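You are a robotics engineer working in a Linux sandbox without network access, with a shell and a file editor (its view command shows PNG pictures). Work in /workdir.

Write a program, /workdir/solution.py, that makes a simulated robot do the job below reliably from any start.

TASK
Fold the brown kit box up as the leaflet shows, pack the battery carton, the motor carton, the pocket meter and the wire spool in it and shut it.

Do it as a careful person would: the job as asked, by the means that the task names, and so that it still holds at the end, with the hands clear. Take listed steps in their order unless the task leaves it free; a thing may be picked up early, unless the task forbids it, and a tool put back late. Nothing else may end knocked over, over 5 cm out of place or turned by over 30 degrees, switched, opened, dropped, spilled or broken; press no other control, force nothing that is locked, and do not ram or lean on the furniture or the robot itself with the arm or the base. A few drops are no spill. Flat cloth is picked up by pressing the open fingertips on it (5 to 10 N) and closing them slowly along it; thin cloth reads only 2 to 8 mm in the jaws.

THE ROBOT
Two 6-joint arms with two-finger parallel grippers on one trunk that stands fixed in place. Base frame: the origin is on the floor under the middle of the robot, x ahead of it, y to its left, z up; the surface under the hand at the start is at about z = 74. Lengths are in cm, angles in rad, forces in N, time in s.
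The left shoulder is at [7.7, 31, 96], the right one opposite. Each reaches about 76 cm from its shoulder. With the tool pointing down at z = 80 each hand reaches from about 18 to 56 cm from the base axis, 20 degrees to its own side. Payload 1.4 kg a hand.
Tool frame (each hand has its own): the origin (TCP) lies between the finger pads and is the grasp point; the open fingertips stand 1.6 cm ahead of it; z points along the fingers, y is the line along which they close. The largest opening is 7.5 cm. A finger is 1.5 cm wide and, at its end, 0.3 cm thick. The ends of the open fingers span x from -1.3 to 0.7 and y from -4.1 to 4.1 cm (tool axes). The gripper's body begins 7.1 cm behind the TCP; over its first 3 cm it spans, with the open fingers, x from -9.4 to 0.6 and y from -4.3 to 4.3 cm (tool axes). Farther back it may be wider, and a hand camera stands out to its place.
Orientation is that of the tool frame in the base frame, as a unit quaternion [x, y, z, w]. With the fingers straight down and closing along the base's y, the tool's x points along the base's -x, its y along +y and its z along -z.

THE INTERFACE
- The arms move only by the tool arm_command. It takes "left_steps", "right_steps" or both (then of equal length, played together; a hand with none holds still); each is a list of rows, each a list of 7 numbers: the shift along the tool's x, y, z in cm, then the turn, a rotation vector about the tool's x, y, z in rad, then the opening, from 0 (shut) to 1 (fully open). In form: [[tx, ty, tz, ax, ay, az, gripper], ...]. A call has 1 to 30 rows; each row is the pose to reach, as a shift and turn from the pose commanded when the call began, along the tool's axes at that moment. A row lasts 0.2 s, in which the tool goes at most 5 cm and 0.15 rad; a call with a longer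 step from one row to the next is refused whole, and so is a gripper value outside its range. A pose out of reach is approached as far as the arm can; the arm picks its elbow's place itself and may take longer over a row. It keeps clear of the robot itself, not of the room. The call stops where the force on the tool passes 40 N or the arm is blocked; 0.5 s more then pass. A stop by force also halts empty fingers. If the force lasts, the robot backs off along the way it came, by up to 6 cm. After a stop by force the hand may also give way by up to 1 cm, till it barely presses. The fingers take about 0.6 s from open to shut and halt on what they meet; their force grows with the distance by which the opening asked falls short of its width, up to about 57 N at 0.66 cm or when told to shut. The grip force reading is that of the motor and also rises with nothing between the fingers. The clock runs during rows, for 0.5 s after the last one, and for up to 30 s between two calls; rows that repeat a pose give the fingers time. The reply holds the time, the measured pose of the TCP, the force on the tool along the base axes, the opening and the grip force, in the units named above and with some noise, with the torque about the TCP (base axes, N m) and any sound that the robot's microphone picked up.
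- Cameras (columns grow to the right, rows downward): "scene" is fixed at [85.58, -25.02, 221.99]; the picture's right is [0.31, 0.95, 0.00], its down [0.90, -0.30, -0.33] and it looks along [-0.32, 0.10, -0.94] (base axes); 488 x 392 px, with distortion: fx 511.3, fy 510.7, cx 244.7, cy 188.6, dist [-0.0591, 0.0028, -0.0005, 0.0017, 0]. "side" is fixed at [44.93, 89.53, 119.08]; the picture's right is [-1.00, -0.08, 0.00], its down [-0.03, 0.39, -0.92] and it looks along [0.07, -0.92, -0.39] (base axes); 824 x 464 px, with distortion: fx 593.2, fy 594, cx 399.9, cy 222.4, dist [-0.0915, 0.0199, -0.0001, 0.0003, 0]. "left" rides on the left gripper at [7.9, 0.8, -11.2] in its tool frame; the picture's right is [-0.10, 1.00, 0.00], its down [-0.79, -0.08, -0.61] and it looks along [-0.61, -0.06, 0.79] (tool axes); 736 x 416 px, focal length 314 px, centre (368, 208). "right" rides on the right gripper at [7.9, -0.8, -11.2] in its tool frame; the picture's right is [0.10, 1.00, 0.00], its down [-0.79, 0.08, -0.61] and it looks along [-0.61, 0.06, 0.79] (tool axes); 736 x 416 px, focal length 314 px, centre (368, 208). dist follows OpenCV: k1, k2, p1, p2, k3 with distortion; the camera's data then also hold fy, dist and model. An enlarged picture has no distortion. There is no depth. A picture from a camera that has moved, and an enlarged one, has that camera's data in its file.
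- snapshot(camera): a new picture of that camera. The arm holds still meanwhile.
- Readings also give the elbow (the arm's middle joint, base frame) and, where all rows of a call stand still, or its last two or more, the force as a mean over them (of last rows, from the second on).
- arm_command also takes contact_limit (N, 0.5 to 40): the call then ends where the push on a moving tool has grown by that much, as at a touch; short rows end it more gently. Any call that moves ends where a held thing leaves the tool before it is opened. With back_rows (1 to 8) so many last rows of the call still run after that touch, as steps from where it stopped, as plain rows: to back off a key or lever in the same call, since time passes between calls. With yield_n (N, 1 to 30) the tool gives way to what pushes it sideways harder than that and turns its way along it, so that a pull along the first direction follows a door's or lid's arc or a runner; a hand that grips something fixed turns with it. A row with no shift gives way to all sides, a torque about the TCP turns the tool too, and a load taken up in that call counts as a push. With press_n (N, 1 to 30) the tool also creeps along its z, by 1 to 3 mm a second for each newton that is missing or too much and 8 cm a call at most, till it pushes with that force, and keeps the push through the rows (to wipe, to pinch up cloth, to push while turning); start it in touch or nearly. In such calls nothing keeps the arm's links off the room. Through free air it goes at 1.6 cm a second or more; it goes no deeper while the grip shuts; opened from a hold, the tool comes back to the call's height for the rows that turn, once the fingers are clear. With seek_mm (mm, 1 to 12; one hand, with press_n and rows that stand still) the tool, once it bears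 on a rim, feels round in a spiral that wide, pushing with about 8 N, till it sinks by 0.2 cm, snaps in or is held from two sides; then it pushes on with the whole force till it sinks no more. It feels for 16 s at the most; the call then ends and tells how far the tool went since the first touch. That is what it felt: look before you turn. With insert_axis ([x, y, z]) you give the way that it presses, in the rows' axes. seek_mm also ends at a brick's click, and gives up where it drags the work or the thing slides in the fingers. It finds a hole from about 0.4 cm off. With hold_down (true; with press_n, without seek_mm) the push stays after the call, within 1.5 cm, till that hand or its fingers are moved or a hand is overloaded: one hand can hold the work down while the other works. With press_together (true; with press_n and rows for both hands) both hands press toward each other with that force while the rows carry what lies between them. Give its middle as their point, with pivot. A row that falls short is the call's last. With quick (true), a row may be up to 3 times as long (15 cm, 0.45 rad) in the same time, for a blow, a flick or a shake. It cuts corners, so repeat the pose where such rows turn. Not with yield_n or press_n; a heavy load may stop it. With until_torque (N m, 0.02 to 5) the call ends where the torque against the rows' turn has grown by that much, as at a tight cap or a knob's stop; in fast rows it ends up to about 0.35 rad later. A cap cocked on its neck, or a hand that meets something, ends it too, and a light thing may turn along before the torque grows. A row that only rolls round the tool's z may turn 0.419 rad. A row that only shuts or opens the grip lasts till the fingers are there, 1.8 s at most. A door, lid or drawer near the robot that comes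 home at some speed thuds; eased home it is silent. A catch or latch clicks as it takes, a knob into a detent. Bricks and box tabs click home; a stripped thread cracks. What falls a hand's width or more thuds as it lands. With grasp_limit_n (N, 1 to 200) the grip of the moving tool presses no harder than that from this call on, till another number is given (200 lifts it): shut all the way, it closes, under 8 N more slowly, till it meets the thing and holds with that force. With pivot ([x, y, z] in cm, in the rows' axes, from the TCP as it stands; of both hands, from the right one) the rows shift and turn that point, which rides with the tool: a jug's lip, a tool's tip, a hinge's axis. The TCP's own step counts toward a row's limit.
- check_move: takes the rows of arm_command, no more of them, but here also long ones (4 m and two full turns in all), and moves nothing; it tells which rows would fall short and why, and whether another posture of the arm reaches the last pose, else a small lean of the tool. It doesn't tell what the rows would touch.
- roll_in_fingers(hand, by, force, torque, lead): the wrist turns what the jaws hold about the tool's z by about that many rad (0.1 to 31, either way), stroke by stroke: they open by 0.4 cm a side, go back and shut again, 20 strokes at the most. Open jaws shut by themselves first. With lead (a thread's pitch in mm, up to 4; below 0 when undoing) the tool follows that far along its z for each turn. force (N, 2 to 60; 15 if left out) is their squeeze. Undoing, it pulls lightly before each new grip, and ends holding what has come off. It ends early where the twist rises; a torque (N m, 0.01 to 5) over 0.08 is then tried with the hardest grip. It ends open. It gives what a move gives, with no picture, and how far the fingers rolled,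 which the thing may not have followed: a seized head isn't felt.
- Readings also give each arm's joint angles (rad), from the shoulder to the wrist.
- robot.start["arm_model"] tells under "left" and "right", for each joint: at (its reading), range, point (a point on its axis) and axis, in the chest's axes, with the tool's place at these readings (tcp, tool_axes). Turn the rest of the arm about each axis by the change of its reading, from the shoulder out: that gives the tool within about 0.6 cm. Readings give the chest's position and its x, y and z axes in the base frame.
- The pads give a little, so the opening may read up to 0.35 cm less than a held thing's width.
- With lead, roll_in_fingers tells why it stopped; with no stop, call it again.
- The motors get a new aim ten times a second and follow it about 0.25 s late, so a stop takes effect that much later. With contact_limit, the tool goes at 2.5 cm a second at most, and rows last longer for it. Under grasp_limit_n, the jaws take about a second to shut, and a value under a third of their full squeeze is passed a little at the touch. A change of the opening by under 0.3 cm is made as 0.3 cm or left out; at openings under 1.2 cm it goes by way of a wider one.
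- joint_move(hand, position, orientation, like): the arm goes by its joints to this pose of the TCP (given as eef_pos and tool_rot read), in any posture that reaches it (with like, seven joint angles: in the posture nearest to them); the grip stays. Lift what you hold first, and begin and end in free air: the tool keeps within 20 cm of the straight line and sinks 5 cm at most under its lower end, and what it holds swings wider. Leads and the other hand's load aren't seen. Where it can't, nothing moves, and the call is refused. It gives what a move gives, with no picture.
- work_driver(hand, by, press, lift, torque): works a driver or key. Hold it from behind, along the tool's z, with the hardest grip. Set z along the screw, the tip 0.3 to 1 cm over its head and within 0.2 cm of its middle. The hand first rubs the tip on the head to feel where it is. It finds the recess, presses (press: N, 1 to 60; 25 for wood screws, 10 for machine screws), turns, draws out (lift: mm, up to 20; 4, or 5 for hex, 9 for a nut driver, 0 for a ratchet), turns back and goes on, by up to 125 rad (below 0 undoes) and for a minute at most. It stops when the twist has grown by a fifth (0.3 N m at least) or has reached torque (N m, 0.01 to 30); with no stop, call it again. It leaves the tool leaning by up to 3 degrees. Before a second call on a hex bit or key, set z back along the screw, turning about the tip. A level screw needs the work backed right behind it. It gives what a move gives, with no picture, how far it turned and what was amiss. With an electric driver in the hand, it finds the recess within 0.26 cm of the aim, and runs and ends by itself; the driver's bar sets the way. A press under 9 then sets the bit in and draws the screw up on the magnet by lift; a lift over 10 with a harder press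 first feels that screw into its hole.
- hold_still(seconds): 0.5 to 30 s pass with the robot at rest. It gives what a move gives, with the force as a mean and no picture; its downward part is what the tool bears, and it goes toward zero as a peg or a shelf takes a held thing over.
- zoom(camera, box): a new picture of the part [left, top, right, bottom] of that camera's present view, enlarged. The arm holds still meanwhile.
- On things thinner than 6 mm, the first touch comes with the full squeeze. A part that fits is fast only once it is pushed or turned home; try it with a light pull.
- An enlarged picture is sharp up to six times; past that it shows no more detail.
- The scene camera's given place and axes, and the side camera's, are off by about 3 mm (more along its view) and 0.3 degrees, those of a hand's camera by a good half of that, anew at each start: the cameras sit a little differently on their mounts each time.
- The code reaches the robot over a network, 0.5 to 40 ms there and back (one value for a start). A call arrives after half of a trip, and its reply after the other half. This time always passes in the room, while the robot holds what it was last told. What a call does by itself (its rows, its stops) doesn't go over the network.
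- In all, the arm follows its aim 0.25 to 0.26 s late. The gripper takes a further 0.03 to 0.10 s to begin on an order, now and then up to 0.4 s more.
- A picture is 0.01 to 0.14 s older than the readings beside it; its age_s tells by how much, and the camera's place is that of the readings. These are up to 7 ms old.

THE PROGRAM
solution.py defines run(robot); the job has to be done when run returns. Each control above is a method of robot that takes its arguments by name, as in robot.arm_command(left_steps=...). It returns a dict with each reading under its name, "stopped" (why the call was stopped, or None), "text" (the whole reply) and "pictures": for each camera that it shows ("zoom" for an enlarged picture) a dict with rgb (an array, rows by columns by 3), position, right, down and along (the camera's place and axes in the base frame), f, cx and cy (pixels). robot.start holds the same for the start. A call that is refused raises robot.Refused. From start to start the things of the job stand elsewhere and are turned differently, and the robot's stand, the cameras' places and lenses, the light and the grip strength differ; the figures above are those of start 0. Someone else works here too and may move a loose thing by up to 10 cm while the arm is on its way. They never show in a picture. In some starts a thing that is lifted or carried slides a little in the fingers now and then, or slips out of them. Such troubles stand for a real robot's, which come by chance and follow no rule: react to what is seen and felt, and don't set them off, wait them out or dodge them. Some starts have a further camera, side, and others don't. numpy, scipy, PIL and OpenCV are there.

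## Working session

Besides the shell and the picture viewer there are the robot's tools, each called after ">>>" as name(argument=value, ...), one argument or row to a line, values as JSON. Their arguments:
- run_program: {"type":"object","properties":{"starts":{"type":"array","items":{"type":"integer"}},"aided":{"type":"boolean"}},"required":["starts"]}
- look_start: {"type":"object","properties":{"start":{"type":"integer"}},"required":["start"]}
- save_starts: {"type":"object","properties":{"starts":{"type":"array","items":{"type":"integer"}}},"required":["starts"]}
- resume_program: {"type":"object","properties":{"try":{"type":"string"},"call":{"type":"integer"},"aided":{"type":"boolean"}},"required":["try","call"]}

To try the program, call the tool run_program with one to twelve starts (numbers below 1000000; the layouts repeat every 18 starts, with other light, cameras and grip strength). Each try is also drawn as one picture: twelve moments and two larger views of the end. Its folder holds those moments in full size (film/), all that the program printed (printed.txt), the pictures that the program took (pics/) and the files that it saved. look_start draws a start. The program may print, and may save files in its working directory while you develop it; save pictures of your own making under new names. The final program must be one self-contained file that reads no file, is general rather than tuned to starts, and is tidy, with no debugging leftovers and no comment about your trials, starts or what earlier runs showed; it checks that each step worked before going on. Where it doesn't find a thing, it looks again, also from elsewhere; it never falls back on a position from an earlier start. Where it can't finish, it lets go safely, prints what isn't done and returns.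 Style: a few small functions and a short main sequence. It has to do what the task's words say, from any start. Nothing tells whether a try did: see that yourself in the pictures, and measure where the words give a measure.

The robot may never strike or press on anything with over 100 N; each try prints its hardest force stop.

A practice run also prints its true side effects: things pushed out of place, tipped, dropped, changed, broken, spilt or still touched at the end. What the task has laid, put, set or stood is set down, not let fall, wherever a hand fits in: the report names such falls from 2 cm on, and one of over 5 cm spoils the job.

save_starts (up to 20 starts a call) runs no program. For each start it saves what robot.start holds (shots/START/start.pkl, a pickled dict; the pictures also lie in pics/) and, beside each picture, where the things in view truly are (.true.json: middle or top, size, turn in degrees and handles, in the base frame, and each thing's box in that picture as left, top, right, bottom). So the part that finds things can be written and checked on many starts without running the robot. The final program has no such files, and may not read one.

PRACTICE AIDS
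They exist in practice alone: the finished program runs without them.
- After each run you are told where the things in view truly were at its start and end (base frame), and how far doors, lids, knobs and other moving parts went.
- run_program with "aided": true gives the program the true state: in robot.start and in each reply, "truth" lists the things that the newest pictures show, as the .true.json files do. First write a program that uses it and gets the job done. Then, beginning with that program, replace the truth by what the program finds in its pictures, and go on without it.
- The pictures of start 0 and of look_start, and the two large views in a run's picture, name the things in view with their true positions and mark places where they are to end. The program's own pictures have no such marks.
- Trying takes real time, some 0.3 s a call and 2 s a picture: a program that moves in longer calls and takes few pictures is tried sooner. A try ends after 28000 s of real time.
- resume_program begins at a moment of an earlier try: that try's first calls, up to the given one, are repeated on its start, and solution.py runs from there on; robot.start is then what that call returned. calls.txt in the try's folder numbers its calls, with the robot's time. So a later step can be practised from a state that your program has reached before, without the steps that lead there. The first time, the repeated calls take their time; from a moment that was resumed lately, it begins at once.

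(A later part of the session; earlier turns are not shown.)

```bash
cd /workdir && cat src/e_fold.py
```

```text
# ---------------------------------------------------------------- making room

def choose_workplace(bot):
    """Where the box is folded, clear of what stands behind it; for the near side farther out, off the table's edge."""
    find_items(bot, SIZES)
    room = bare_table(bot)
    swept = np.array([(x, y, 0) for y in range(-36, 21, 2) for x in np.arange(10, 14.1 if y < -14 else 18.1)])
    for x in range(42, 34, -1):
        bot.workplace, bot.outpost = Frame(min(x, 39.5), -8, 0), Frame(x, -8, 0)
        points = bot.outpost.world(swept)
        blank = (abs(bot.box.local(points)[:, :2] - (0, -8)) < (15.5, 29.5)).all(1)
        if (room(points)[~blank] > 0.3).all():
            break


def in_the_way(bot, item, shelf):
    """Does the item lie where the folding needs room, across the shelf places, or too far off for an upright grip?"""
    x, y, _ = bot.workplace.local(item.corners()).T
    square = item.round() or abs(sin(2 * item.frame.yaw)) < 0.4
    if square and y.min() > 34 and any(length(place.origin - item.frame.origin) < 1.9 for place in shelf):
        return False
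    return (((abs(x) < 19) & (y < 34)).any() or any(item.distance(place.origin) < 4 for place in shelf)
            or not plan_move(bot, item, [bot.workplace.shifted(0, 8)], 20, 7))


def clear_table(bot):
    """Line up what is in the way to the left of the workplace, the nearest thing first."""
    shelf = [Frame(x, bot.workplace.y + 38, 0) for x in (55, 48, 41, 34)]
    for _ in range(12):
        find_items(bot, SIZES)
        todo = [item for item in bot.items.values() if in_the_way(bot, item, shelf)]
        if not todo:
            return
        todo.sort(key=lambda item: length(item.frame.origin - bot.arms['left'].points[0]))
        move_one(bot, [item.name for item in todo], [place.shifted(x, 0) for x in (0, 1, -1) for place in shelf], 50, 3)
    raise Trouble('the table could not be cleared')


def look(bot, edges):
    bot.park()
    return find_box(bot, edges)


def slide_box(bot, shift, yaw=0):
    """Shift and turn the box with two fingertips on its floor."""
    start = Goal((-3, -4, 0.3), DOWN, OPEN)
    end = start.moved(rz(yaw), shift)
    pull = 3 * (end.p - start.p) / length(end.p - start.p) - 8 * Z
    bot.hop('right', start.by(0, 0, 1), 6.5)
    bot.move('right', [start.but(F=-8 * Z), start.but(F=pull), end.but(F=pull)], speed=4, spin=10, hold=1)
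    bot.move('right', end.but(p=(*bot.where('right')[:2], 0.3), F=-2 * Z))


def keep_at(bot, place):
    """Find the box, and slide it back if it has left that place."""
    for _ in range(4):
        box = look(bot, ENDS)
        if box.near(place, 1.8, 7):
            return
        slide_box(bot, box.local(place.origin), place.yaw - box.yaw)
    raise Trouble('the box could not be slid back to its place')


def bring_within_reach(bot):
    """Slide the blank toward the workplace till its far side can be folded."""
    for _ in range(8):
        box = look(bot, FLAT)
        beyond = box.world([(x, y, 0) for x in (16, 18) for y in range(-14, 7, 2)])
        shift = box.local(bot.workplace.origin)
        if far_side(bot) and (length(shift) < 1.5 or (bare_table(bot)(beyond) > 0.3).all()):
            return
        slide_box(bot, shift * min(1.15, 10 / length(shift)))
    raise Trouble('the blank could not be slid within reach')


# ---------------------------------------------------------------- the side walls

LEANING = {'left': rx(-33) @ rz(-90) @ DOWN, 'right': rx(33) @ rz(90) @ DOWN}      # closing along x


@dataclass
class Astride:
    """The right hand astride a side wall: one fingertip on the crease, the other under the wall's edge."""
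    sx: int             # 1 for the far wall, -1 for the near one
    y: float
    yaw: float
    lean: float         # along the crease, for each degree of rolling

    def __call__(self, roll, span, press, moment=0, gap=None, inset=0, tilt=None):
        tilt = 5 + self.lean * max(0, roll - 10) if tilt is None else tilt
        axis, upright = -self.sx * Y, rz(self.yaw) @ DOWN
        return Goal((self.sx * (8.85 - inset), self.y, 0.28), turn(axis, roll) @ upright @ ry(-tilt),
                    span if gap is None else gap, press * (np.clip(roll / 200, 0, 0.15) * X - Z), moment * axis,
                    (0.4, -self.sx * upright[0, 1] * span / 2, 1.8))


def far_side(bot):
    """A way to take the far side wall where the blank lies, or None."""
    for jaws in (Astride(1, y, yaw, 0.1) for y in (-4, -6) for yaw in (90, -90)):
        if bot.reaches('right', jaws(-3, 7, 0, inset=1.3), jaws(0, 3, 0).by(0, 0, 6), jaws(45, 4, 0), margin=0.1, elbow=0.8):
            return jaws
    return None


def pinch_side(bot, jaws, roll, grip):
    """Pinch a side wall that lies about flat between its crease and its edge, and roll it up."""
    h, width = 'right', 4.5
    bot.move(h, jaws(-2, 7, 0, inset=1.3).by(0, 0, 0.8))
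    bot.move(h, [jaws(-2, 7, 2, -7, inset=1.3), jaws(-2, 7, 16, -56, inset=1.3)], speed=4)
    bot.move(h, [jaws(-2.5, span, 16, -8 * span, inset=span / 2 - 2.2) for span in np.linspace(6.6, 4.6, 6)], hold=1, grip=30)
    bot.move(h, [jaws(-2.5, width, 26, -35), jaws(-2.5, width, 26, -25, 3.5)], hold=3, grip=grip)
    span = bot.move(h, [jaws(9, width, 26, 18, 3.5), jaws(20, width, 24, 28, 3.5)], spin=14)
    if span > 4 and roll > 20:
        span = bot.move(h, jaws(roll, width, 20, 40, 3.5), spin=23)
    if span > 4:
        bot.wait(3)
    bot.move(h, [jaws(roll, span, 10), jaws(roll, 5.4, 8), jaws(0, 5.4, 8)])
    return span > 4


def raise_side(bot, jaws):
    """Card springs back, so a side wall comes up stroke by stroke, till the jaws shut on it upright."""
    h = 'right'
    bot.hop(h, jaws(8, 7, 0, inset=1.3).by(0, 0, 1.5), 7)
    bot.settle(h, 0.5)
    for roll, grips in ((20, (12, 15, 10)), (35, (17, 14))):
        if not any(pinch_side(bot, jaws, roll, grip) for grip in grips):
            break
    for _ in range(4):
        span = bot.move(h, [jaws(0, 5.4, 22), jaws(0, 4, 22, 0, 0)], hold=6, grip=20)
        if span < 2.9:
            break
        span = bot.move(h, [jaws(25, span, 18, 20, 0), jaws(45, span, 14, 25, 0)], spin=23)
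        bot.wait(3)
        bot.move(h, [jaws(45, span, 10), jaws(45, 5.4, 8), jaws(0, 5.4, 8)])
    tilt = 5 + 25 * jaws.lean
    bot.move(h, [jaws(0, span, 10, 0, span + 1), jaws(0, span + 1, 10, tilt=tilt)])
    bot.take(h, [jaws(0, span + 1, 16, tilt=tilt), jaws(0, 0.3, 16, 30, 0, tilt=tilt)], 'a side wall')
    bot.move(h, jaws(35, 0.3, 12, 50, 0, tilt=tilt), spin=23)
    bot.wait(3)
    bot.move(h, jaws(0, 0.3, 8, 15, 0, tilt=tilt))


def carry_by_side(bot, jaws, place):
    """Set the blank square at a place by the side wall that is in the jaws, and let go of it."""
    held = jaws(-3, 0.3, 0, 0, 0, tilt=5 + 25 * jaws.lean).by(0, 0, 0.3)
    bot.move('right', held)
    bot.frame = bot.box = place
    bot.move('right', held, speed=8, spin=15)
    bot.settle('right')
    bot.move('right', [held.by(0, 0, -0.2), held.but(gap=2.5), held.by(0, 0, 5.5, gap=3)])


def fold_far_side(bot):
    bring_within_reach(bot)
    jaws = far_side(bot)
    raise_side(bot, jaws)
    carry_by_side(bot, jaws, bot.outpost)


def fold_near_side(bot):
    keep_at(bot, bot.outpost)
    jaws = Astride(-1, 6, 90, 0.85)
    raise_side(bot, jaws)
    carry_by_side(bot, jaws, bot.workplace)


def crease_near_side(bot):
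    """Push the near side over onto the floor, so that it springs back to upright."""
    def over(angle, share=1.0, gap=1.6):
        angles, c, s = (90, 110, 130, 140, 148, 157), -cos(angle), sin(angle)
        x = min(4.8 * c + 0.14 * s - 1.6, (2.9 * c - 0.14) / s)
        z = 2.9 if angle < 128 else min(2.9, (x * s + 0.14) / c)
        F = np.interp(angle, angles, (1.5, 3.5, 5, 7, 7, 7)) * X - np.interp(angle, angles, (0, 0.5, 2, 10, 17, 23)) * Z
        return Goal((x - 7.85, -3.5, z + 0.14), LEANING['right'], gap, share * F, point=(0.3, 0, 1.8))
    hold = Goal((3.5, 4, 0.3), rx(-40) @ rz(-90) @ DOWN, 3.75, point=(0.4, 0, 1.8))
    keep_at(bot, bot.workplace)
    bot.hop('right', over(90, 0, 4).by(-1.3, 0, 0), 6.5)
    bot.hop('left', hold.by(0, 0, 1))
    bot.move('left', [hold.but(F=-2 * Z), hold.but(F=-16 * Z)], speed=4)
    for angles in ((90, 100, 110, 120, 130), (140,), (148,), (157,)):
        bot.move('right', [over(angle) for angle in angles], speed=4)
    if bot.where('right')[2] < 0.9:
        raise Trouble('the finger slid off the near side')
    bot.wait(3.5)
    bot.move('right', [over(140, 0.5, 2), over(120, 0.3, 3), over(95, 0, 3), over(95, 0, 3).by(0, 0, 3.5)], speed=5)
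    bot.move('left', [hold, hold.by(0, 3, 8)])


# ---------------------------------------------------------------- the ears

def fold_ear(bot, sx, sy):
    """One hand holds the side wall while the other sweeps its ear round, well past square."""
    hand, top = ('left', 138) if sy > 0 else ('right', 150)
    holder = opposite(hand)
    hold = Goal((sx * 8.7, -sy * 4.5, 0.3), ry(sx * 3) @ LEANING[holder], 4.5, point=(0.4, 0, 1.8))

    def sweep(angle, off=0.7, force=2):
        ear, back = np.array([-sx * sin(angle), sy * cos(angle), 0]), np.array([sx * cos(angle), sy * sin(angle), 0])
        return Goal((sx * 8.8, sy * 8.8, 2.4) + 4.2 * ear + off * back, LEANING[hand], 0, -force * back)
    keep_at(bot, bot.workplace)
    bot.hop(holder, hold.by(sx * 0.6, 0, 0.6), 6.5)
    bot.take(holder, [hold.but(gap=0), hold.but(gap=0, F=-10 * Z)], 'a side wall', hold=2, speed=3)
    bot.hop(hand, sweep(-30, 2, 0), 6.5)
    bot.move(hand, [sweep(angle) for angle in np.linspace(-27, top, 19)], speed=6)
    bot.wait(3)
    bot.move(hand, [sweep(angle, 1, 0) for angle in np.linspace(top - 20, 72, 4)] + [sweep(68, 1.2, 0).by(0, 0, 4.5)], speed=8)
    bot.move(holder, hold.but(gap=0), hold=1)
    bot.move(holder, [hold.by(0, 0, 0.3), hold.by(sx * 0.5, 0, 6)])


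def fold_ears(bot):
    for sy in (-1, 1):
        for sx in (1, -1):
            attempt(bot, fold_ear, sx, sy)


# ---------------------------------------------------------------- the front wall

FRONT_HINGE = np.array([0, 9.15, 0.14])
FRONT_WALL = (0.6, 1.2)         # its least and greatest thickness when it is doubled


def up(angle):
    """The direction that rises from y by that angle."""
    return np.array([0, cos(angle), sin(angle)])


def on_front(wall, top, inner, way, off=0.14):
    """The point `way` along the inner wall, for these angles of the wall and of the two strips beyond it."""
    return FRONT_HINGE + 4.82 * up(wall) + 0.69 * up(wall + top) + way * up(wall + inner) + off * up(wall + inner - 90)


def front_jaws(tip, rise, gap, F=0 * X, moment=0):
    """The left hand at the front wall, with its outer fingertip at `tip` and its fingers rising outward."""
    return Goal(tip + X, rx(rise - 90) @ DOWN, gap, F, moment * X, (0.1, gap / 2, 1.8))


def get_under_front(bot):
    """Lift the blank by its near wall and slide the left hand's fingers under its front end."""
    wall = Goal((-8.75, 2, 2.3), ry(-3) @ LEANING['right'], 3, point=(0.2, 0, 1.8))
    under = front_jaws(np.array([0, 17.6, 0.3]), 32, 0)
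    bot.hop('left', under.by(0, 5, 0.8))
    bot.hop('right', wall, 7)
    bot.take('right', wall.but(gap=0), 'the near wall', grip=25)
    bot.move('right', wall.by(0, 0, 2.8, gap=0), speed=5, hold=1)
    bot.check('right', 'the near wall')
    bot.move('left', [under.by(0, 3, 0.3), under.but(F=-Z)], speed=5)
    bot.check('right', 'the near wall')
    bot.move('right', wall.by(0, 0, 0.7, gap=0), speed=4)
    bot.move('right', wall.by(0, 0, 0.7), hold=1)


def hold_far_side(bot):
    """One finger of the right hand holds the floor down, the other keeps the far wall upright."""
    R = ry(-2) @ rx(43) @ rz(90) @ DOWN

    def hold(gap, press):
        return Goal((3.7, 0, 0.3), R, gap, -press * Z, point=(0.4, -np.sign(R[0, 1]) * gap / 2, 1.8))
    bot.hop('right', hold(OPEN, 0).by(0, 0, 1))
    bot.move('right', [hold(OPEN, 2), hold(OPEN, 10)], speed=4)
    bot.move('right', [hold(gap, 10) for gap in (7, 6.5, 6, 5.5, 5.1)] + [hold(5.1, 18)], speed=1.5, hold=2, grip=200)
    return hold(5.1, 18)


def roll_front_over(bot, hold):
    """Raise the front wall with the lower finger, then bend the inner wall over the ears with the upper one."""
    def raising(angle):
        gap, inner = np.interp(angle, (20, 70), (0, 4.4)), np.interp(angle, (0, 15), (0, 10))
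        F = np.interp(angle, (0, 10), (1, 4)) * up(angle + inner + 90)
        return front_jaws(on_front(angle, inner / 2, inner, 3, 0.2) - gap * up(122), 32, gap, F, np.cross(gap * up(122), F)[0])

    def bending(inner):
        lead, tip = on_front(90, min(inner - 10, 95), inner, 3.3), np.array([0, 9.33, 4.3])
        tip[2] = min(tip[2], lead[2])
        rise = bearing(*(lead - tip)[:0:-1]) % 360 - 90
        F, z = 9 * up(inner + 180), 4.3 if rise < 89 else 4.8
        back = max(0, (36 - np.cross(lead - FRONT_HINGE, F)[0]) / (z - 0.14))
        return front_jaws(tip, rise, length(lead - tip), F - back * Y, np.cross(lead - tip, F)[0] + back * (z - tip[2]))

    def lowering(z, gap, press, moment):
        return front_jaws(np.array([0, 9.4, z]), 90, gap, -press * Z - 2 * Y, moment + press * gap / 2)
    stages = [[raising(angle + more) for more in (-20, -10, 0)] for angle in (30, 60, 90)]
    stages += [[bending(inner - 10), bending(inner)] for inner in range(35, 136, 20)]
    stages += [[lowering(2, 3.6, 12, 12)], [lowering(1, 3.9, 18, 12)] + [lowering(0.3, 3.9, 18, 12)] * 3,
               [lowering(0.3, 3, 6, 8), lowering(0.4, 2.3, 2, 4)]]
    for goals in stages:
        bot.move('left', goals, hold.but(F=hold.F - goals[-1].F[1] / 2 * Y), speed=4, spin=23)
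    bot.take('left', lowering(0.45, 1, 0, 0).but(gap=0), 'the doubled front wall', FRONT_WALL, hold=4)


def lock_front(bot):
    """Rock the pads up the doubled wall and push down, so that they click its tabs into the floor; then press it home."""
    held = bot.goal('left').but(p=bot.where('left'))
    bot.move('left', held, hold=3, grip=8)
    for _ in range(3):
        bot.move('left', [held.but(R=ry(angle) @ held.R, F=4 * Z) for angle in (-20, 2, -20, 2, -20, 2, 0)])
        bot.move('left', held.but(F=-24 * Z), hold=3)
        if bot.heard.count('click') >= 2:
            break
    bot.move('left', held)
    astride = Goal((1, bot.where('left', TIP)[1], 1), DOWN, 3.75)
    top = Goal(astride.p + (-1, -0.2, 4.1), rz(35) @ DOWN)
    bot.move('left', [astride, astride.by(0, 0, 5.8), top.by(0, 0, 1.6)], hold=2, grip=200)
    bot.settle('left')
    bot.move('left', top.but(F=-2 * Z), speed=3)
    bot.move('left', top.but(F=-24 * Z), hold=3)
    bot.move('left', [top, top.by(0, 0, 3)], bot.goal('right').slack(gap=OPEN))
    if bot.heard.count('click') < 2:
        raise Trouble('the tabs did not click')
    bot.walls_up = True


def fold_front(bot):
    keep_at(bot, bot.workplace)
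    get_under_front(bot)
    roll_front_over(bot, hold_far_side(bot))
    lock_front(bot)
```

```bash
cd /workdir && cat src/d_items.py; cat dev/h.py; cat B V S
```

```text
# ---------------------------------------------------------------- finding the things to pack

SIZES = {'battery carton': (5.9, 5.2, 1.6), 'motor carton': (5.5, 3.2, 2.2),
         'pocket meter': (6.2, 3.4, 2.0), 'wire spool': (4.2, 4.2, 2.1)}
HUES = {'battery carton': 277, 'motor carton': 222, 'pocket meter': 0, 'wire spool': 130}
CARD_HUE = 32
RING = np.array([(cos(a), sin(a)) for a in range(0, 360, 10)])
CELL = 0.125
ROBOT_FRONT = 18.0
FINGER = [(0.7, 0.3, 1.8), (-1.3, 0.3, 1.8), (0.7, 1.4, -2.2), (-3.5, 1.4, -2.2)]     # its outer side, from its pad


@dataclass
class Item:
    name: str
    size: tuple
    frame: Frame

    def round(self):
        return self.name == 'wire spool' and self.size[0] == self.size[1]

    def corners(self):
        base = RING if self.round() else [(1, 1), (-1, 1), (-1, -1), (1, -1)]
        return self.frame.world([(x / 2, y / 2, z) for x, y in base for z in (0, 1)] * np.array(self.size))

    def distance(self, points):
        """From the item's footprint, seen from above."""
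        return length((abs(self.frame.local(points)[..., :2]) - np.array(self.size[:2]) / 2).clip(0))


def top_view(picture, centre, radius):
    """The table seen from above: its points, colours relative to the bare table, and their slopes."""
    grid = table_grid(centre, radius, CELL, 1)
    view = sample(smoothed(picture), project(picture, grid)) + 15
    seen = ~np.isnan(view[..., 0])
    if seen.mean() < 0.05:
        raise Trouble('the place is out of the picture')
    light = view[seen & (view.sum(-1) >= np.median(view[seen].sum(-1)))]
    grey = light[light[:, 2] / light[:, 0] >= np.median(light[:, 2] / light[:, 0])]
    view /= np.median(grey, 0)
    slopes = np.nan_to_num(np.gradient(np.log(view), axis=(1, 0)))
    return grid, cv2.cvtColor(np.nan_to_num(view), cv2.COLOR_RGB2HSV), slopes


def has_hue(hsv, hue):
    return (abs((hsv[..., 0] - hue + 180) % 360 - 180) < 24) & (hsv[..., 1] > 0.09) & (hsv[..., 2] > 0.15)


def silhouette(item, eye, z):
    """Points round the item as seen from `eye` against the level z, and the outward bearing at each."""
    rays = item.corners() - eye
    hull = cv2.convexHull((eye + rays * (z - eye[2]) / rays[:, 2:])[:, :2].astype(np.float32))[:, 0]
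    sides = np.roll(hull, -1, 0) - hull
    ends = np.cumsum(length(sides))
    way = np.linspace(0, ends[-1], 60, endpoint=False)
    k = np.searchsorted(ends, way)
    return hull[k] + sides[k] * (1 - (ends[k] - way) / length(sides[k]))[:, None], bearing(-sides[k, 0], sides[k, 1])


def match_items(grid, hsv, slopes, coloured, eye):
    """(score, item) of each kind of item near the middle of a patch: an edge all round it, and bare table beyond."""
    middle = len(grid) // 2
    busy = np.maximum(coloured, np.tanh(np.hypot(*slopes).max(-1) / 0.08))
    scores = []
    for c, s in RING:
        edge = (abs(c * slopes[0] + s * slopes[1]) - abs(c * slopes[1] - s * slopes[0])).max(-1)
        scores.append(np.tanh(edge.clip(0) / 0.04) - np.roll(busy, (-round(4.5 * s), -round(4.5 * c)), (0, 1)))
    windows = np.lib.stride_tricks.sliding_window_view(np.array(scores), (33, 33), (1, 2))
    for name, (a, b, c) in SIZES.items():
        best = -np.inf, None
        for size, unusual in (((a, b, c), 0), ((a, c, b), 0.15)):
            for yaw in range(0, 180, 4):
                points, out = silhouette(Item(name, size, Frame(*grid[middle, middle, :2], yaw)), eye, grid[0, 0, 2])
                i, j = (((points - grid[0, 0, :2]) / CELL).round().astype(int) - 16).clip(0, windows.shape[1] - 1).T
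                total = windows[(out / 10).round().astype(int) % 36, j, i].mean(0) - unusual
                if total.max() > best[0]:
                    j, i = np.array(np.unravel_index(total.argmax(), total.shape)) + middle - 16
                    best = total.max(), Item(name, size, Frame(*grid[j, i, :2], yaw))
        score, item = best
        inside = hsv[item.distance(grid) == 0]
        shares = {other: min(has_hue(inside, hue).mean(), 0.25) for other, hue in HUES.items()}
        if hsv[item.distance(grid) < 0.6, 2].all() and has_hue(inside, CARD_HUE).mean() < 0.6:
            yield score + shares.pop(name) - max(shares.values()), item


def spot_items(picture, centre, radius):
    """The items in a picture, by name: told by their shape and, unless glare hides it, by their colour."""
    half, matches, found = 64, [], {}
    grid, hsv, slopes = top_view(picture, centre, radius + half * CELL)
    masks = np.array([has_hue(hsv, hue) for hue in HUES.values()] + [hsv[..., 2] > 1.2], np.float32)
    peaks = {(round(radius / CELL),) * 2}
    for mask in masks if radius else ():
        heat = cv2.GaussianBlur(mask, (0, 0), 1.4 / CELL)[half:-half, half:-half]
        tops = np.argwhere((heat > 0.1) & (heat == cv2.dilate(heat, np.ones((31, 31)))))
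        peaks.update(sorted(map(tuple, tops), key=lambda top: -heat[top])[:3])
    for j, i in peaks:
        patch = np.s_[..., j:j + 2 * half + 1, i:i + 2 * half + 1]
        matches += match_items(grid[patch[1:]], hsv[patch[1:]], slopes[(*patch, slice(None))], masks[:-1][patch].max(0),
                               picture['position'])
    for score, item in sorted(matches, key=lambda match: -match[0]):
        if score > 0.45 and item.name not in found and all(o.distance(item.frame.origin) > 0.5 for o in found.values()):
            found[item.name] = item
    return found


def find_items(bot, names):
    """Look for the items from above, then more widely, then with the left hand's camera."""
    bot.park()
    bot.frame = TABLE
    missing, middle = set(names), TABLE.world((46, 18, 0))
    for spot, radius in ((None, 28), (None, 45), ((32, 12), 20), ((52, 0), 20), ((55, 28), 20), ((30, 38), 20)):
        centre = middle if spot is None else TABLE.world((*spot, 0))
        picture = bot.scene_picture(centre, radius) if spot is None else look_down(bot, 'left', centre, 32)
        found = spot_items(picture, centre, radius)
        bot.items.update({name: found[name] for name in found if spot is None or name in missing})
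        missing -= set(found)
        if not missing:
            return
    raise Trouble(f'the {" and the ".join(sorted(missing))} could not be found')


def bare_table(bot):
    """A function that gives, for points of the table, how far it is bare all round them (the items apart)."""
    centre = TABLE.world((42, 0, 0))
    grid, hsv, slopes = top_view(bot.scene_picture(centre, 44), centre, 50)
    steep = np.hypot(*cv2.GaussianBlur(np.concatenate(slopes), (0, 0), 2).reshape(slopes.shape)).max(-1)
    taken = (steep > 0.015) | (hsv[..., 1] > 0.2) | (hsv[..., 2] < 0.45)
    for item in bot.items.values():
        taken &= item.distance(grid) > 2
    room = cv2.distanceTransform((~taken).astype(np.uint8), cv2.DIST_L2, 5) * CELL
    return lambda points: np.nan_to_num(sample(room, (np.atleast_2d(points)[:, :2] - grid[0, 0, :2]) / CELL))


# ---------------------------------------------------------------- moving the things to pack

def item_grip(place, tilt, gap, height=0):
    """The jaws round an item that lies at `place`, closing along that frame's y."""
    return Goal((place.x, place.y, 1.15 + height), place.R @ ry(tilt) @ DOWN, gap, point=(0, 0, 1))


def fits(bot, item, grip, height):
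    """Can the left hand come down to this grip from that height, clear of the table, the walls and the other items?"""
    hull = np.r_[HULL[:2] * (1, (grip.gap + 1) / 8, 1), HULL[2:]]
    hull = TABLE.world(grip.p + (hull - grip.point) @ grip.R.T)
    low, room = hull[:, 2] < TABLE_Z + 3.3, np.where(np.arange(len(hull)) < 2, 0.7, 3.5)
    if bot.walls_up:
        fingers = [(x, side * (grip.gap / 2 + y), z) for x, y, z in FINGER for side in (1, -1)]
        out = abs(bot.box.local(TABLE.world(grip.p + (fingers - grip.point) @ grip.R.T))[:, :2]).max(1)
        if out.max() > 8.3 and out.min() < 9.6:
            return False
    return (hull[2:, 2].min() > TABLE_Z + 0.9 and hull[:, 0].min() > ROBOT_FRONT
            and all((other.distance(hull) > room)[low].all() for other in bot.items.values() if other.name != item.name)
            and bot.reaches('left', grip, grip.by(0, 0, height), elbow=0.75 if -grip.R[2, 2] > cos(48) else 0.45))


def lies_free(bot, item):
    return all(min(*other.distance(item.corners()), *item.distance(other.corners()), other.distance(item.frame.origin)) > 0.5
               for other in bot.items.values() if other.name != item.name)


def plan_move(bot, item, places, steepest, height):
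    """The most upright and narrow grip that suits both the item and a free one of the places: (from, to, tilt, width)."""
    sides = [(turn, item.size[0]) for turn in range(0, 360, 20)] if item.round() else [
        (0, item.size[1]), (180, item.size[1]), (90, item.size[0]), (270, item.size[0])]
    grips = [(tilt, *side) for tilt in (0, -10, 10, -20, 20, -28, -35, -41, -46, -50) if abs(tilt) <= steepest for side in sides]
    for tilt, turn, width in sorted(grips, key=lambda g: abs(g[0]) + 9 * g[2] - cos(item.frame.yaw + g[1] + 20)):
        start = item.frame.shifted(0, 0, turn)
        if fits(bot, item, item_grip(start, tilt, min(OPEN, width + 2.4)), 5):
            for end in places:
                if (lies_free(bot, replace(item, frame=end.shifted(0, 0, -turn)))
                        and fits(bot, item, item_grip(end, tilt, width + 1.2), height)):
                    return start, end, tilt, width
    return None


def move_one(bot, names, places, steepest, height):
    """Move the first of the items that can go to one of the places; failing that, one to a handier spot of bare table."""
    for name in names:
        if plan_move(bot, bot.items[name], places, steepest, height):
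            return move_item(bot, name, places, steepest, height)
    room = bare_table(bot)
    spots = [Frame(x, y, yaw) for x in (44, 49, 39, 53) for y in (24, 29, 19, 14, 9) for yaw in (0, -25, 25)]
    for name in names:
        bare = [spot for spot in spots if room(spot.origin) > 4.5 and bot.items[name].distance(spot.origin) > 3]
        if plan_move(bot, bot.items[name], bare, 50, height):
            return move_item(bot, name, bare, 50, height)
    raise Trouble(f'there is no way to move the {" or the ".join(names)}')


def move_item(bot, name, places, steepest, height):
    """Pick an item up, looking at it again from close by, and set it down at one of the places."""
    for _ in range(4):
        item = bot.items[name]
        plan = plan_move(bot, item, places, steepest, height)
        if plan is None:
            raise Trouble(f'there is no way to move the {name}')
        start, end, tilt, width = plan
        wide = item_grip(start, tilt, min(OPEN, width + 2.4))
        bot.hop('left', wide.but(p=wide.p - 4 * wide.R[:, 2] + 2.5 * Z, gap=OPEN), 7.5)
        seen = spot_items(bot.hand_picture('left'), item.frame.origin, 0).get(name)
        if seen is None:
            find_items(bot, [name])
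            continue
        bot.items[name] = seen
        if length(seen.frame.origin - item.frame.origin) < 1.5:
            break
    else:
        raise Trouble(f'the {name} does not lie still')
    start, end, tilt, width = plan_move(bot, seen, places, steepest, height) or plan
    grasp(bot, name, item_grip(start, tilt, min(OPEN, width + 2.4)), width)
    carry(bot, name, item_grip(end, tilt, 0), width, height)
    bot.items[name] = Item(name, seen.size, end.shifted(0, 0, seen.frame.yaw - start.yaw))


def grasp(bot, name, wide, width):
    bot.hop('left', wide.by(0, 0, 2.8), 3.9)
    bot.settle('left')
    bot.move('left', wide.but(F=-1.2 * Z), speed=5)
    if bot.where('left')[2] > wide.p[2] + 0.9:
        raise Trouble(f'a finger came down on the {name}')
    bot.take('left', wide.but(gap=0), f'the {name}', (width - 0.7, width + 0.4), grip=22, hold=6)


def carry(bot, name, end, width, height):
    """Carry the held item low over the table, at `height` only over the box's wall, and set it down."""
    def go(goals, speed):
        bot.move('left', goals, speed=speed)
        bot.check('left', f'the {name}', (width - 1, OPEN))
    here = bot.goal('left').by(0, 0, 3)
    go(here, 6)
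    if height > 3:
        way = np.linspace(here.p, end.p + 3 * Z, 40)
        outside = way[abs(bot.box.local(TABLE.world(way))[:, :2]).max(1) > 15]
        edge = end.but(p=outside[-1]) if len(outside) else here
        go([edge, edge.by(0, 0, height - 3)], 12)
    go(end.by(0, 0, height), 12)
    go([end.by(0, 0, 0.6), end.by(0, 0, 0.3 * (height > 3), F=-2 * Z)], 6)
    bot.move('left', bot.goal('left').but(gap=width + 1.2, F=-Z), hold=2)
    bot.move('left', end.by(0, 0, max(height, 4), gap=width + 1.2), speed=8)


# ================================================================ dev harness
import pickle, sys, time, traceback
np.set_printoptions(precision=2, suppress=True, linewidth=200)
LOG = None
def say(*a): print(*a, file=LOG, flush=True)
class Rec:
    def __init__(s, robot, start, n, W=(0, (0, 0, 0))):
        s.r, s.start, s.n, s.Refused, s.T, s.seen, s.now, s.W = robot, start, n, robot.Refused, {}, {}, {}, W
        s.note(robot.start)
    def note(s, r):
        if r.get('truth'):
            s.now = {t['name'].replace('brown kit box ', '').replace('brown kit ', ''): t for t in map(s.mine, r['truth'])}; s.T.update(s.now)
        s.time = r.get('time_s', 0)
    def mine(s, t):
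        t = dict(t)
        for k in ('centre', 'pivot'):
            if k in t: t[k] = rz(s.W[0]) @ t[k] + s.W[1]
        if 'yaw' in t: t['yaw'] += s.W[0]
        return t
    def align(s, box):
        t = s.T['box']; v = np.array(t['centre']) - s.T['lid flap']['pivot']; a = box.yaw - bearing(-v[0], v[1])
        s.W = a, (box.origin - rz(a) @ t['centre']) * (1, 1, 0); s.T = {n: s.mine(t) for n, t in s.T.items()}; s.seen = {}; say('world offset', box.origin - t['centre'], '%.2f' % a)
    def __getattr__(s, name):
        def f(**k):
            s.n += 1; r = getattr(s.r, name)(**k); s.note(r)
            ex = [l[:150] for l in r['text'].split('\n') if l and not l.startswith(('left_', 'right_', 'time_s', 'chest', 'left joints', 'right joints', 'stops so far'))] if name == 'arm_command' else []
            if ex or r.get('stopped'): say('#%d !!' % s.n, ex, r.get('stopped'))
            return r
        return f
def caller():
    f = [x for x in traceback.extract_stack() if x.name not in ('play', 'move', 'swing', 'hop', 'rise', 'caller', 'report', '_play', '_wait', 'wait', 'halted', 'settle', '_scene', '_hand', 'keep', 'park', 'take', 'attempt')]
    return '%s.%s:%d' % (f[-2].name[:9], f[-1].name[:12], f[-1].lineno)
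def true_box(bot):
    t = bot.robot.T['box']; return Frame(*t['centre'][:2], t['yaw'] % 360 - 180)
def report(bot, hands, tag=''):
    R = bot.robot; T = R.now; o = '#%d %s %s' % (R.n, caller(), tag)
    N = {n: t['now'] for n, t in T.items() if 'now' in t and abs(t['now'] - R.seen.get(n, 0)) > 1.9}; R.seen.update(N)
    o += ' '.join('%s=%.0f' % (''.join(w[0] for w in n.split()).upper() + ('g' if 'wing' in n else ''), v) for n, v in sorted(N.items()))
    if 'box' in T:
        t = T['box']; d = bot.box.local(np.array(t['centre'])) - (0, 0, .1); dy = true_box(bot).yaw - bot.box.yaw
        if 'lid' in T and T['lid']['pivot'][2] > 74.3:
            v = true_box(bot).local(np.array(T['lid']['pivot'])); o += ' b~%.0f' % bearing(v[2] - d[2] - .14, -v[1] - 9.15)
        if abs(d).max() > .17 or abs(dy) > 1.2 or t['tilt']: o += ' B%.1f,%.1f,%.1f y%.0f t%s' % (*d, dy, t['tilt'])
    for n, t in T.items():
        if n.split()[-1] in ('carton', 'meter', 'spool'):
            c = np.r_[t['centre'], t['tilt'] / 10]
            if n in R.seen and length(c - R.seen[n]) > (.25 if R.stage in ('pack', 'clear_table') else 15): o += ' %s@%.1f,%.1f,%.1f y%.0f t%s' % (n[:4], *bot.frame.local(c[:3]), t['yaw'], t['tilt']); R.seen[n] = c
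            R.seen.setdefault(n, c)
    for h in hands:
        w = bot.where(h); o += ' |%s g%.2f %.1f,%.1f,%.1f e%.1f,%.1f,%.1f F%.0f,%.0f,%.0f' % (h[0], bot.gap(h), *w, *(w - bot.goal(h).p), *np.array(bot.reading[h + '_contact_force']) @ bot.frame.R)
    say(o.replace('-0.0', '0').replace('0.0,', '0,').replace('-0,', '0,') if 0 else o.replace('-0.0', '0.0'))
_P, _W, _S, _H = Bot.play, Bot.wait, Bot.scene_picture, Bot.hand_picture
def _play(bot, paths, grip=None, jolts=2):
    try: return _P(bot, paths, grip, jolts)
    finally: report(bot, paths)
def _wait(bot, s): _W(bot, s); report(bot, [], 'wait ')
PICS = []
def keep(bot, pic, kind):
    PICS.append(dict(kind=kind, n=bot.robot.n, tag=caller(), stage=bot.robot.stage, box=(bot.box.x, bot.box.y, bot.box.yaw), truth=dict(bot.robot.T), fresh=list(bot.robot.now),
                     cam={k: v for k, v in pic.items() if k != 'rgb'}, png=cv2.imencode('.png', pic['rgb'])[1]))
    return pic
def _scene(bot, *a): return keep(bot, _S(bot, *a), 'scene')
def _hand(bot, h): return keep(bot, _H(bot, h), h)
Bot.play, Bot.wait, Bot.scene_picture, Bot.hand_picture = _play, _wait, _scene, _hand
def print(*a, **k):
    if k: return __builtins__['print'](*a, **k) if isinstance(__builtins__, dict) else __builtins__.print(*a, **k)
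    say('== !', *a, [f.lineno for f in traceback.extract_tb(sys.exc_info()[2])][1:] if sys.exc_info()[2] else '')
_FL = find_lid
def find_lid(bot):
    r = _FL(bot); T = bot.robot.T; say('== lid', r, *[round(T[k]['now']) for k in ('back wall', 'lid', 'lid flap') if k in T]); return r
def freeze(v):
    if isinstance(v, dict): return {k: freeze(x) for k, x in v.items()}
    if type(v).__name__ in ('Arm', 'Frame', 'Goal', 'Item'): return ('!', type(v).__name__, freeze(vars(v)))
    return v
def thaw(v):
    if isinstance(v, dict): return {k: thaw(x) for k, x in v.items()}
    if isinstance(v, tuple) and len(v) == 3 and isinstance(v[0], str) and v[0] == '!':
        o = object.__new__(globals()[v[1]]); vars(o).update(thaw(v[2])); return o
    return v
def run(robot):
    global LOG
    LOG = open('log.txt', 'w'); saved, first = {}, 0; names = [s.__name__ for s, _ in STEPS]
    if RESUME:
        import glob
        key = lambda r: np.array(r['right_eef_pos'] + r['left_eef_pos'])
        old = min((o for t in RESUME[0].split(',') for f in glob.glob('/workdir/runs/%s_*/stages.pkl' % t) for o in [pickle.load(open(f, 'rb'))] if RESUME[1] in o),
                  key=lambda o: length(key(o[RESUME[1]]['state']['reading']) - key(robot.start)) + abs(o[RESUME[1]]['state']['reading']['time_s'] - robot.start['time_s']))
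        first = names.index(RESUME[1]); o = old[RESUME[1]]; saved = old
        R = Rec(robot, old['start'], o['n'], o['W']); R.T = {**o['T'], **R.T}; bot = Bot(R); vars(bot).update(thaw(o['state']))
    else:
        R = Rec(robot, robot.start, 0); bot = Bot(R); saved['start'] = {k: v for k, v in robot.start.items() if k != 'pictures'}
        saved['start']['pictures'] = {k: dict(v) for k, v in robot.start['pictures'].items()}
    try:
        for step, _ in STEPS[first:]:
            R.stage = step.__name__
            state = freeze({k: v for k, v in vars(bot).items() if k != 'robot'}); state['reading'] = {k: v for k, v in bot.reading.items() if k != 'pictures'}
            saved[R.stage] = pickle.loads(pickle.dumps(dict(n=R.n, T=R.T, W=R.W, state=state)))
            say('== %s call %d t=%.0f' % (R.stage, R.n, R.time))
            if R.stage == STOP: break
            step(bot) if ONCE else attempt(bot, step)
            if R.stage == 'calibrate' and R.T: R.align(bot.box); [say(h, a.errors.round(1).tolist()) for h, a in bot.arms.items()]
        else: say('== DONE call %d t=%.0f' % (R.n, R.time))
    except Exception as e:
        say('== FAIL', R.stage, repr(e), '' if isinstance(e, GivenUp) else traceback.format_exc()[-700:], [(f.name, f.lineno) for f in traceback.extract_tb(e.__traceback__)][1:])
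    finally:
        say('== END', ' '.join('%s=%.0f' % (''.join(w[0] for w in n.split()).upper() + ('g' if 'wing' in n else ''), t['now']) for n, t in sorted(R.T.items()) if 'now' in t))
        pickle.dump(saved, open('stages.pkl', 'wb')); pickle.dump(PICS, open('pics.pkl', 'wb'))
#!/bin/bash
# B final | B [STOP [TRIES STAGE]]  (X=extra file)
cd /workdir
python3 - "$@" <<'PY'
import sys,glob,os
a=sys.argv[1:]
s='\n\n\n'.join(open(f).read().strip('\n') for f in sorted(glob.glob('src/*.py')))+'\n'
open('dev/lib.py','w').write(s)
if a[:1]!=['final']:
    s+='\nONCE=%r'%bool(os.environ.get('ONCE'))+'\nSTOP=%r\nRESUME=%r\n'%(a[0] if a else None,tuple(a[1:3]) or None)+open('dev/h.py').read()
    if os.environ.get('X'): s+=open('dev/'+os.environ['X']+'.py').read()
open('solution.py','w').write(s)
if len(a)>2:
    import pickle
    for t in a[1].split(','):
        for f in glob.glob('runs/%s_*/stages.pkl'%t): print(f.split('/')[1],pickle.load(open(f,'rb')).get(a[2],{}).get('n'))
PY
python3 -c "import runpy;runpy.run_path('/workdir/solution.py')"; python3 -m pyflakes solution.py 2>/dev/null | head
#!/bin/bash
# V RUN [grep pattern] [width] [tail]
for d in /workdir/runs/$1*; do echo "--- $(basename $d)"; grep -E "${2:-==|!!}" $d/log.txt | grep -v "^left\|^right\|^world" | sed -E "s/^(#[0-9]+) [a-z_<>]+\./\1 /; s/(!! ).*\] stopped in/\1/; s/; the commanded.*//; s/-0([, ])/0\1/g" | cut -c1-${3:-170} | tail -${4:-40}; done
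#!/bin/bash
# S RUNDIR STAGE [from] [n] [width]: log lines of a stage
sed -n "/^== $2 /,\$p" /workdir/runs/$1/log.txt | sed -E "s/^(#[0-9]+) [a-z_<>]+\./\1 /; s/(!! ).*\] stopped in/\1/; s/; the commanded.*//; s/-0([, ])/0\1/g; s/ y0 t0//; s/0\.0/0/g" | grep -vE "^#[0-9]+ (look|find_items|let_go|hand_picture):" | tail -n +${3:-1} | head -${4:-30} | cut -c1-${5:-170}
```

```bash
cd /workdir && ls runs | tail -14; ./S 105_start57 fold_wings 1 36 150; for d in runs/104_* runs/105_*; do echo $d; grep -A1 -E "fold_wing.*take|fold_wing:" $d/log.txt | grep -E "fold_wing" | head -0; done
```

```text
103_start0
104_start54
104_start58
104_start59
104_start61
104_start62
104_start66
105_start55
105_start56
105_start57
105_start60
105_start63
105_start64
105_start77
== fold_wings call 395 t=800
#396 carry_tray:1295 BW=40 B-0.2,0.6,0 y1 t0 |r g00 25.1,-52.1,20 e0.1,-0.1,0 F-1,3,-1
#397 carry_tray:1300  B-0.2,0.3,0.1 |l g0.86 -0.1,9.1,1.2 e-0.1,0.3,-0.1 F4,-2,-2
#398 carry_tray:1302  |l g0.86 0.1,9.1,0.8 e0.1,0.3,-0.1 F-2,0,9
== lid (37, 11) 39 11 2
#400 fold_wing:1374  b~40 |r g7.01 10.8,-22.3,13.1 e0.1,-0.3,0 F3,0,0
#401 fold_wing:1375  b~37 |r g0.22 10.8,-22.3,13.1 e0,-0.3,0 F0,0,1
#402 fold_wing:1377 LLWg=89 b~36 |r g0.22 8.4,-20.2,14.9 e0.2,0,0.2 F2,1,2
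#403 fold_wing:1377 LLWg=151 L=13 LF=-9 b~35 |r g0.22 6.1,-21.1,14.0 e0.1,0,0.1 F3,1,3
#404 fold_wing:1378 wait  b~35
#405 fold_wing:1379 LLWg=95 LF=-1 b~35 |r g0.22 8.2,-20.2,14.9 e0.2,-0.1,0.2 F-1,-3,-0
#406 fold_wing:1381 LLWg=86 L=10 b~35 |r g2.50 8.1,-20.3,14.7 e-0.1,-0.1,0 F-1,-1,-1
#407 fold_wing:1382  b~35 |r g2.50 8.2,-22.9,19.4 e0.1,-0.2,-0.2 F-6,-1,-2
#408 carry_tray:1295 BW=35 |r g2.50 25.1,-52.0,20 e0.1,0,0 F-1,0,-1
#409 carry_tray:1300  |l g0.86 0,8.9,1.2 e0,0.1,-0.1 F-1,-1,-2
#410 carry_tray:1302  |l g0.86 0.2,9.2,0.8 e0.2,0.4,-0.1 F6,-3,9
== lid (37, 7) 35 10 -1
#412 fold_wing:1374  b~35 |r g7.01 -10.2,-21.9,13.4 e0.2,-0.1,0.1 F0,-2,1
#413 fold_wing:1375 RLWg=20 b~37 |r g0.58 -10.3,-21.9,13.3 e0.1,0,0 F0,0,1
#414 fold_wing:1377 RLWg=83 b~35 |r g0.58 -8.8,-21.3,14.0 e-0.5,-0.3,-0.2 F-4,-2,-1
#415 fold_wing:1377 L=7 LF=-9 RLWg=145 b~36 |r g0.54 -6.9,-22.2,13.1 e-0.8,-0.4,-0.1 F-10,-1,-1
#416 fold_wing:1378 wait  b~36
#417 fold_wing:1379 LF=-2 RLWg=97 b~37 |r g0.19 -8.2,-21.5,13.8 e-0.2,-0.6,-0.4 F0,-1,-1
#418 fold_wing:1381 RLWg=83 b~37 |r g2.50 -8.0,-21.0,14.2 e0.2,-0.1,0 F2,1,1
#419 fold_wing:1382  b~37 |r g2.50 -7.9,-23.8,18.7 e0.2,0,-0.2 F-2,0,-4
== fold_flap call 419 t=862
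#420 carry_tray:1295  |r g2.50 24.9,-52.0,19.9 e-0.1,0,-0.1 F-1,2,-1
#421 carry_tray:1300  |l g0.86 0.1,8.9,1.1 e0.1,0.1,-0.2 F9,-1,-4
#422 carry_tray:1302  |l g0.86 0.1,9.1,0.8 e0.1,0.3,-0.1 F5,-3,8
== lid (37, 7) 37 7 -2
#424 fold_flap:1400  b~37 B0,0.2,0 |r g7.01 0.1,-26.5,16.3 e0.1,-0.1,0.3 F-2,-1,2
#425 fold_flap:1401  b~36 B0,0.2,0 |r g0.19 0.1,-26.5,16.0 e0.1,-0.1,0 F-1,-2,0
#426 fold_flap:1403 L=10 LF=29 b~28 B0,0.2,0 |r g0.19 0,-27.5,14.7 e0,-0.2,0 F-1,-1,3
#427 fold_flap:1403 LF=73 b~20 |r g0.19 0.2,-28.2,12.3 e0.2,0,0.1 F-3,-2,-0
#428 fold_flap:1403 LF=117 b~17 |r g0.19 0.3,-28.2,10.2 e0.3,0,0.1 F3,5,2
#429 fold_flap:1404 wait  b~17
runs/104_start54
runs/104_start58
runs/104_start59
runs/104_start61
runs/104_start62
runs/104_start66
runs/105_start55
runs/105_start56
runs/105_start57
runs/105_start60
runs/105_start63
runs/105_start64
runs/105_start77
```

```bash
cd /workdir && for d in runs/104_* runs/105_*; do echo $(basename $d) $(grep "^== lid" $d/log.txt | tr '\n' ';'); done
```

```text
104_start54 == lid (37, 13) 39 12 2;== lid (37, 11) 39 10 0;== lid (37, 9) 36 11 -1;
104_start58 == lid (37, 13) 39 12 2;== lid (37, 10) 38 11 -5;== lid (37, 8) 35 12 -5;
104_start59
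104_start61 == lid (37, 12) 38 12 2;== lid (37, 7) 36 11 -4;== lid (37, 6) 36 8 -4;
104_start62 == lid (37, 13) 39 12 2;== lid (37, 12) 38 11 -1;== lid (37, 10) 36 12 -1;
104_start66 == lid (37, 13) 39 12 2;== lid (37, 7) 35 12 -1;== lid (37, 9) 37 11 -1;== lid (37, 9) 36 10 -1;
105_start55 == lid (37, 13) 38 12 2;== lid (37, 9) 36 11 -1;== lid (37, 7) 35 10 -1;
105_start56 == lid (37, 13) 39 12 2;== lid (37, 9) 37 12 -1;== lid (37, 11) 38 11 -1;== lid (37, 9) 36 11 -1;
105_start57 == lid (37, 11) 39 11 2;== lid (37, 7) 35 10 -1;== lid (37, 7) 37 7 -2;
105_start60 == lid (37, 12) 38 12 2;== lid (37, 9) 37 12 -1;== lid (37, 8) 34 11 -1;
105_start63 == lid (37, 12) 39 11 2;== lid (37, 9) 37 11 -1;== lid (37, 10) 39 10 -1;== lid (37, 10) 38 9 -1;
105_start64 == lid (37, 11) 38 11 2;== lid (37, 7) 35 10 -1;== lid (37, 12) 38 10 -1;== lid (37, 10) 37 11 -1;
105_start77 == lid (37, 12) 39 12 2;== lid (37, 9) 38 12 -1;== lid (37, 10) 39 10 -1;== lid (37, 10) 38 10 -1;
```

```bash
cd /workdir && cat dev/dry2.py | head -70; for s in 56 63 64 77; do ./S 105_start$s fold_wings 1 36 150 | grep -A7 -m2 "== lid" | tail -8 | grep -v "carry"; done
```

```text
"""kinematic dry run of the fold steps: dry2.py FIRST LAST [x0 ...]"""
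import sys,pickle,json,time,traceback,glob;sys.path.insert(0,'/workdir/dev')
import lib,dry
from lib import *
class R: Refused=ValueError
GAP={'roll_front_over':.86,'clamp':.86,'carry_tray':.86,'pinch_side':4.5}
def gap(s,h):
    for f in traceback.extract_stack()[::-1]:
        if f.name in GAP: return GAP[f.name]
    return .25
LOG={}
class A:
    def __init__(s,a,h): s.fk=a.actual;s.h=h
def play(s,paths,grip=None,jolts=2):
    f=[x for x in traceback.extract_stack() if x.filename.endswith('lib.py') and x.name not in('move','swing','hop','rise','park','look','settle','take')][-1];L=LOG.setdefault(f.name,[99,9,'',99,'',0])
    for stage in zip(*paths.values()):
        for h,(q,g) in zip(paths,stage):
            a=s.arms[h];a.q,a.goal,a.sent=q,g,q;c=a.command(q,g);m=np.minimum(np.minimum(q,c)-a.limits[:,0],a.limits[:,1]-np.maximum(q,c));m[2]=min(m[2],c[2]-.3)
            if m.min()<L[1]: L[1:3]=m.min(),'%s J%d:%d'%(h[0],m.argmin()+1,f.lineno)
        G=dry.gaps(*[dry.spheres(A(a,h),a.q,a.goal.gap/7.5) for h,a in s.arms.items()])
        if G[0]<L[0]: L[0]=G[0];L[4]=f.lineno
        if min(G[1:3])<L[3]: L[3]=min(G[1:3]);L[5]=f.lineno
Bot.play=play;Bot.gap=gap;Bot.wait=lambda s,t:None;Bot.joints=lambda s,h:s.arms[h].q
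def fb(bot,edges): bot.frame=bot.box;return bot.box
lib.keep_at=lambda b,p:(b.park(),fb(b,0))
lib.find_box=fb;lib.bring_within_reach=lambda b:fb(b,0)
STEPS=[s for s,_ in STEPS];names=[s.__name__ for s in STEPS];lib.attempt=lambda b,s,*a:s(b,*a);Bot.check=lambda *a:None;lib.find_lid=lambda b:(37,10);Bot.scene_picture=lambda *a:(_ for _ in ()).throw(Trouble('pic'))
for x in map(float,sys.argv[3:] or (35,39)):
    r=R();r.start=pickle.load(open('/workdir/shots/17/start.pkl','rb'));bot=Bot(r);bot.heard='click click';bot.box=bot.workplace=Frame(min(x,39.5),-8,0);bot.outpost=Frame(x,-8,0);LOG.clear()
    for h,a in bot.arms.items(): a.goal=Goal(TABLE.world(PARK[h]),DOWN,OPEN);a.q=a.posture(a.goal)
    for st in STEPS[names.index(sys.argv[1]):names.index(sys.argv[2])+1]:
        if st.__name__=='pack': continue
        try: st(bot)
        except Trouble as e:
            print(x,st.__name__,e,[(f.name,f.lineno) for f in traceback.extract_tb(e.__traceback__)][1:-1])
            for h,a in bot.arms.items(): a.goal=Goal(TABLE.world(PARK[h]),DOWN,OPEN);a.q=a.posture(a.goal)
    print(x,'; '.join('%s %s%s%s'%(k,'arm%.1f:%s '%(v[0],v[4]) if v[0]<2 else '','lim%.2f %s '%(v[1],v[2]) if v[1]<.15 else '','plate%.1f:%d'%(v[3],v[5]) if v[3]<2.5 else '') for k,v in LOG.items() if v[0]<2 or v[1]<.15 or v[3]<2.5))
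== lid (37, 9) 37 12 -1
#394 fold_wing:1374  b~36 B0.2,-0.2,0 |r g7.01 -10.5,-21.5,13.7 e-0.1,-0.1,0.1 F1,1,3
#395 fold_wing:1375 RLWg=16 b~38 B0.2,-0.2,0 |r g0.70 -10.6,-21.5,13.6 e-0.2,0,-0.1 F-1,-1,0
#396 fold_wing:1375  b~38 B0.2,-0.2,0 |r g0.70 -10.6,-21.5,13.6 e-0.2,0,-0.1 F-1,-2,1
== ! fold_wing: a wing is not in the jaws [1375, 283, 287]
#410 clamp:1289  B0,-0.2,0 |l g3.24 -0.1,8.8,6.6 e-0.1,0,0.1 F-1,0,-0
#411 clamp:1289  B0,-0.2,0 |l g3.24 0.1,8.8,1.1 e0.1,0,0.2 F-1,1,1
#412 clamp:1290 IW=93 B0,-0.2,0.1 |l g0.86 0.1,8.8,1.1 e0.1,0,0.2 F-1,1,0
== lid (37, 9) 37 11 -1
#402 fold_wing:1374  b~37 |r g7.01 -10.4,-21.4,13.8 e0,0.1,0.2 F-1,-4,-1
#403 fold_wing:1375 RLWg=18 b~39 |r g0.62 -10.5,-21.5,13.6 e-0.1,-0.1,0 F-1,-1,0
#404 fold_wing:1375  b~39 |r g0.62 -10.5,-21.5,13.6 e-0.1,-0.1,0 F-1,-1,-0
== ! fold_wing: a wing is not in the jaws [1375, 283, 287]
#418 clamp:1289  |l g3.26 -0.2,9.0,6.6 e-0.2,0.2,0.1 F-2,1,0
#419 clamp:1289  |l g3.26 0,8.9,1.0 e0,0.1,0.1 F3,0,2
#420 clamp:1290  |l g0.86 0,8.9,1.1 e0,0.1,0.2 F-3,-1,2
== lid (37, 7) 35 10 -1
#426 fold_wing:1374  b~35 B0.2,-0.1,0 |r g6.95 -10.5,-21.9,13.5 e-0.1,-0.1,0.2 F-2,-3,1
#427 fold_wing:1375 RLWg=14 b~36 B0.2,0,0 |r g0.74 -10.6,-22.0,13.3 e-0.2,-0.1,0 F-1,-1,0
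#428 fold_wing:1375  b~36 B0.2,0,0 |r g0.74 -10.6,-22.0,13.3 e-0.2,-0.1,0 F-1,-2,-0
== ! fold_wing: a wing is not in the jaws [1375, 283, 287]
#442 clamp:1289  |l g3.25 -0.1,8.9,6.6 e-0.1,0.1,0.1 F-1,0,0
#443 clamp:1289  |l g3.25 0,8.9,0.9 e0,0.1,0 F-9,2,2
#444 clamp:1290  |l g0.85 0.1,8.8,0.9 e0.1,0,0 F0,0,0
== lid (37, 9) 38 12 -1
#404 fold_wing:1374  b~38 B0.1,-0.3,0 |r g7.00 -10.3,-21.4,13.9 e0.1,0,0.3 F-1,-2,2
#405 fold_wing:1375 RLWg=16 b~39 B0.2,-0.3,0 |r g0.70 -10.5,-21.5,13.6 e-0.1,0,0 F-1,-1,1
#406 fold_wing:1375  b~39 B0.2,-0.3,0 |r g0.70 -10.5,-21.5,13.6 e-0.1,0,0 F-1,-1,0
== ! fold_wing: a wing is not in the jaws [1375, 283, 287]
#420 clamp:1289  |l g3.24 -0.1,8.8,6.6 e-0.1,0,0.1 F-9,2,1
#421 clamp:1289  |l g3.24 0,8.8,1.1 e0,0,0.2 F-1,0,1
#422 clamp:1290 IW=91 |l g0.84 0,8.8,0.9 e0,0,0 F2,-1,-0
```

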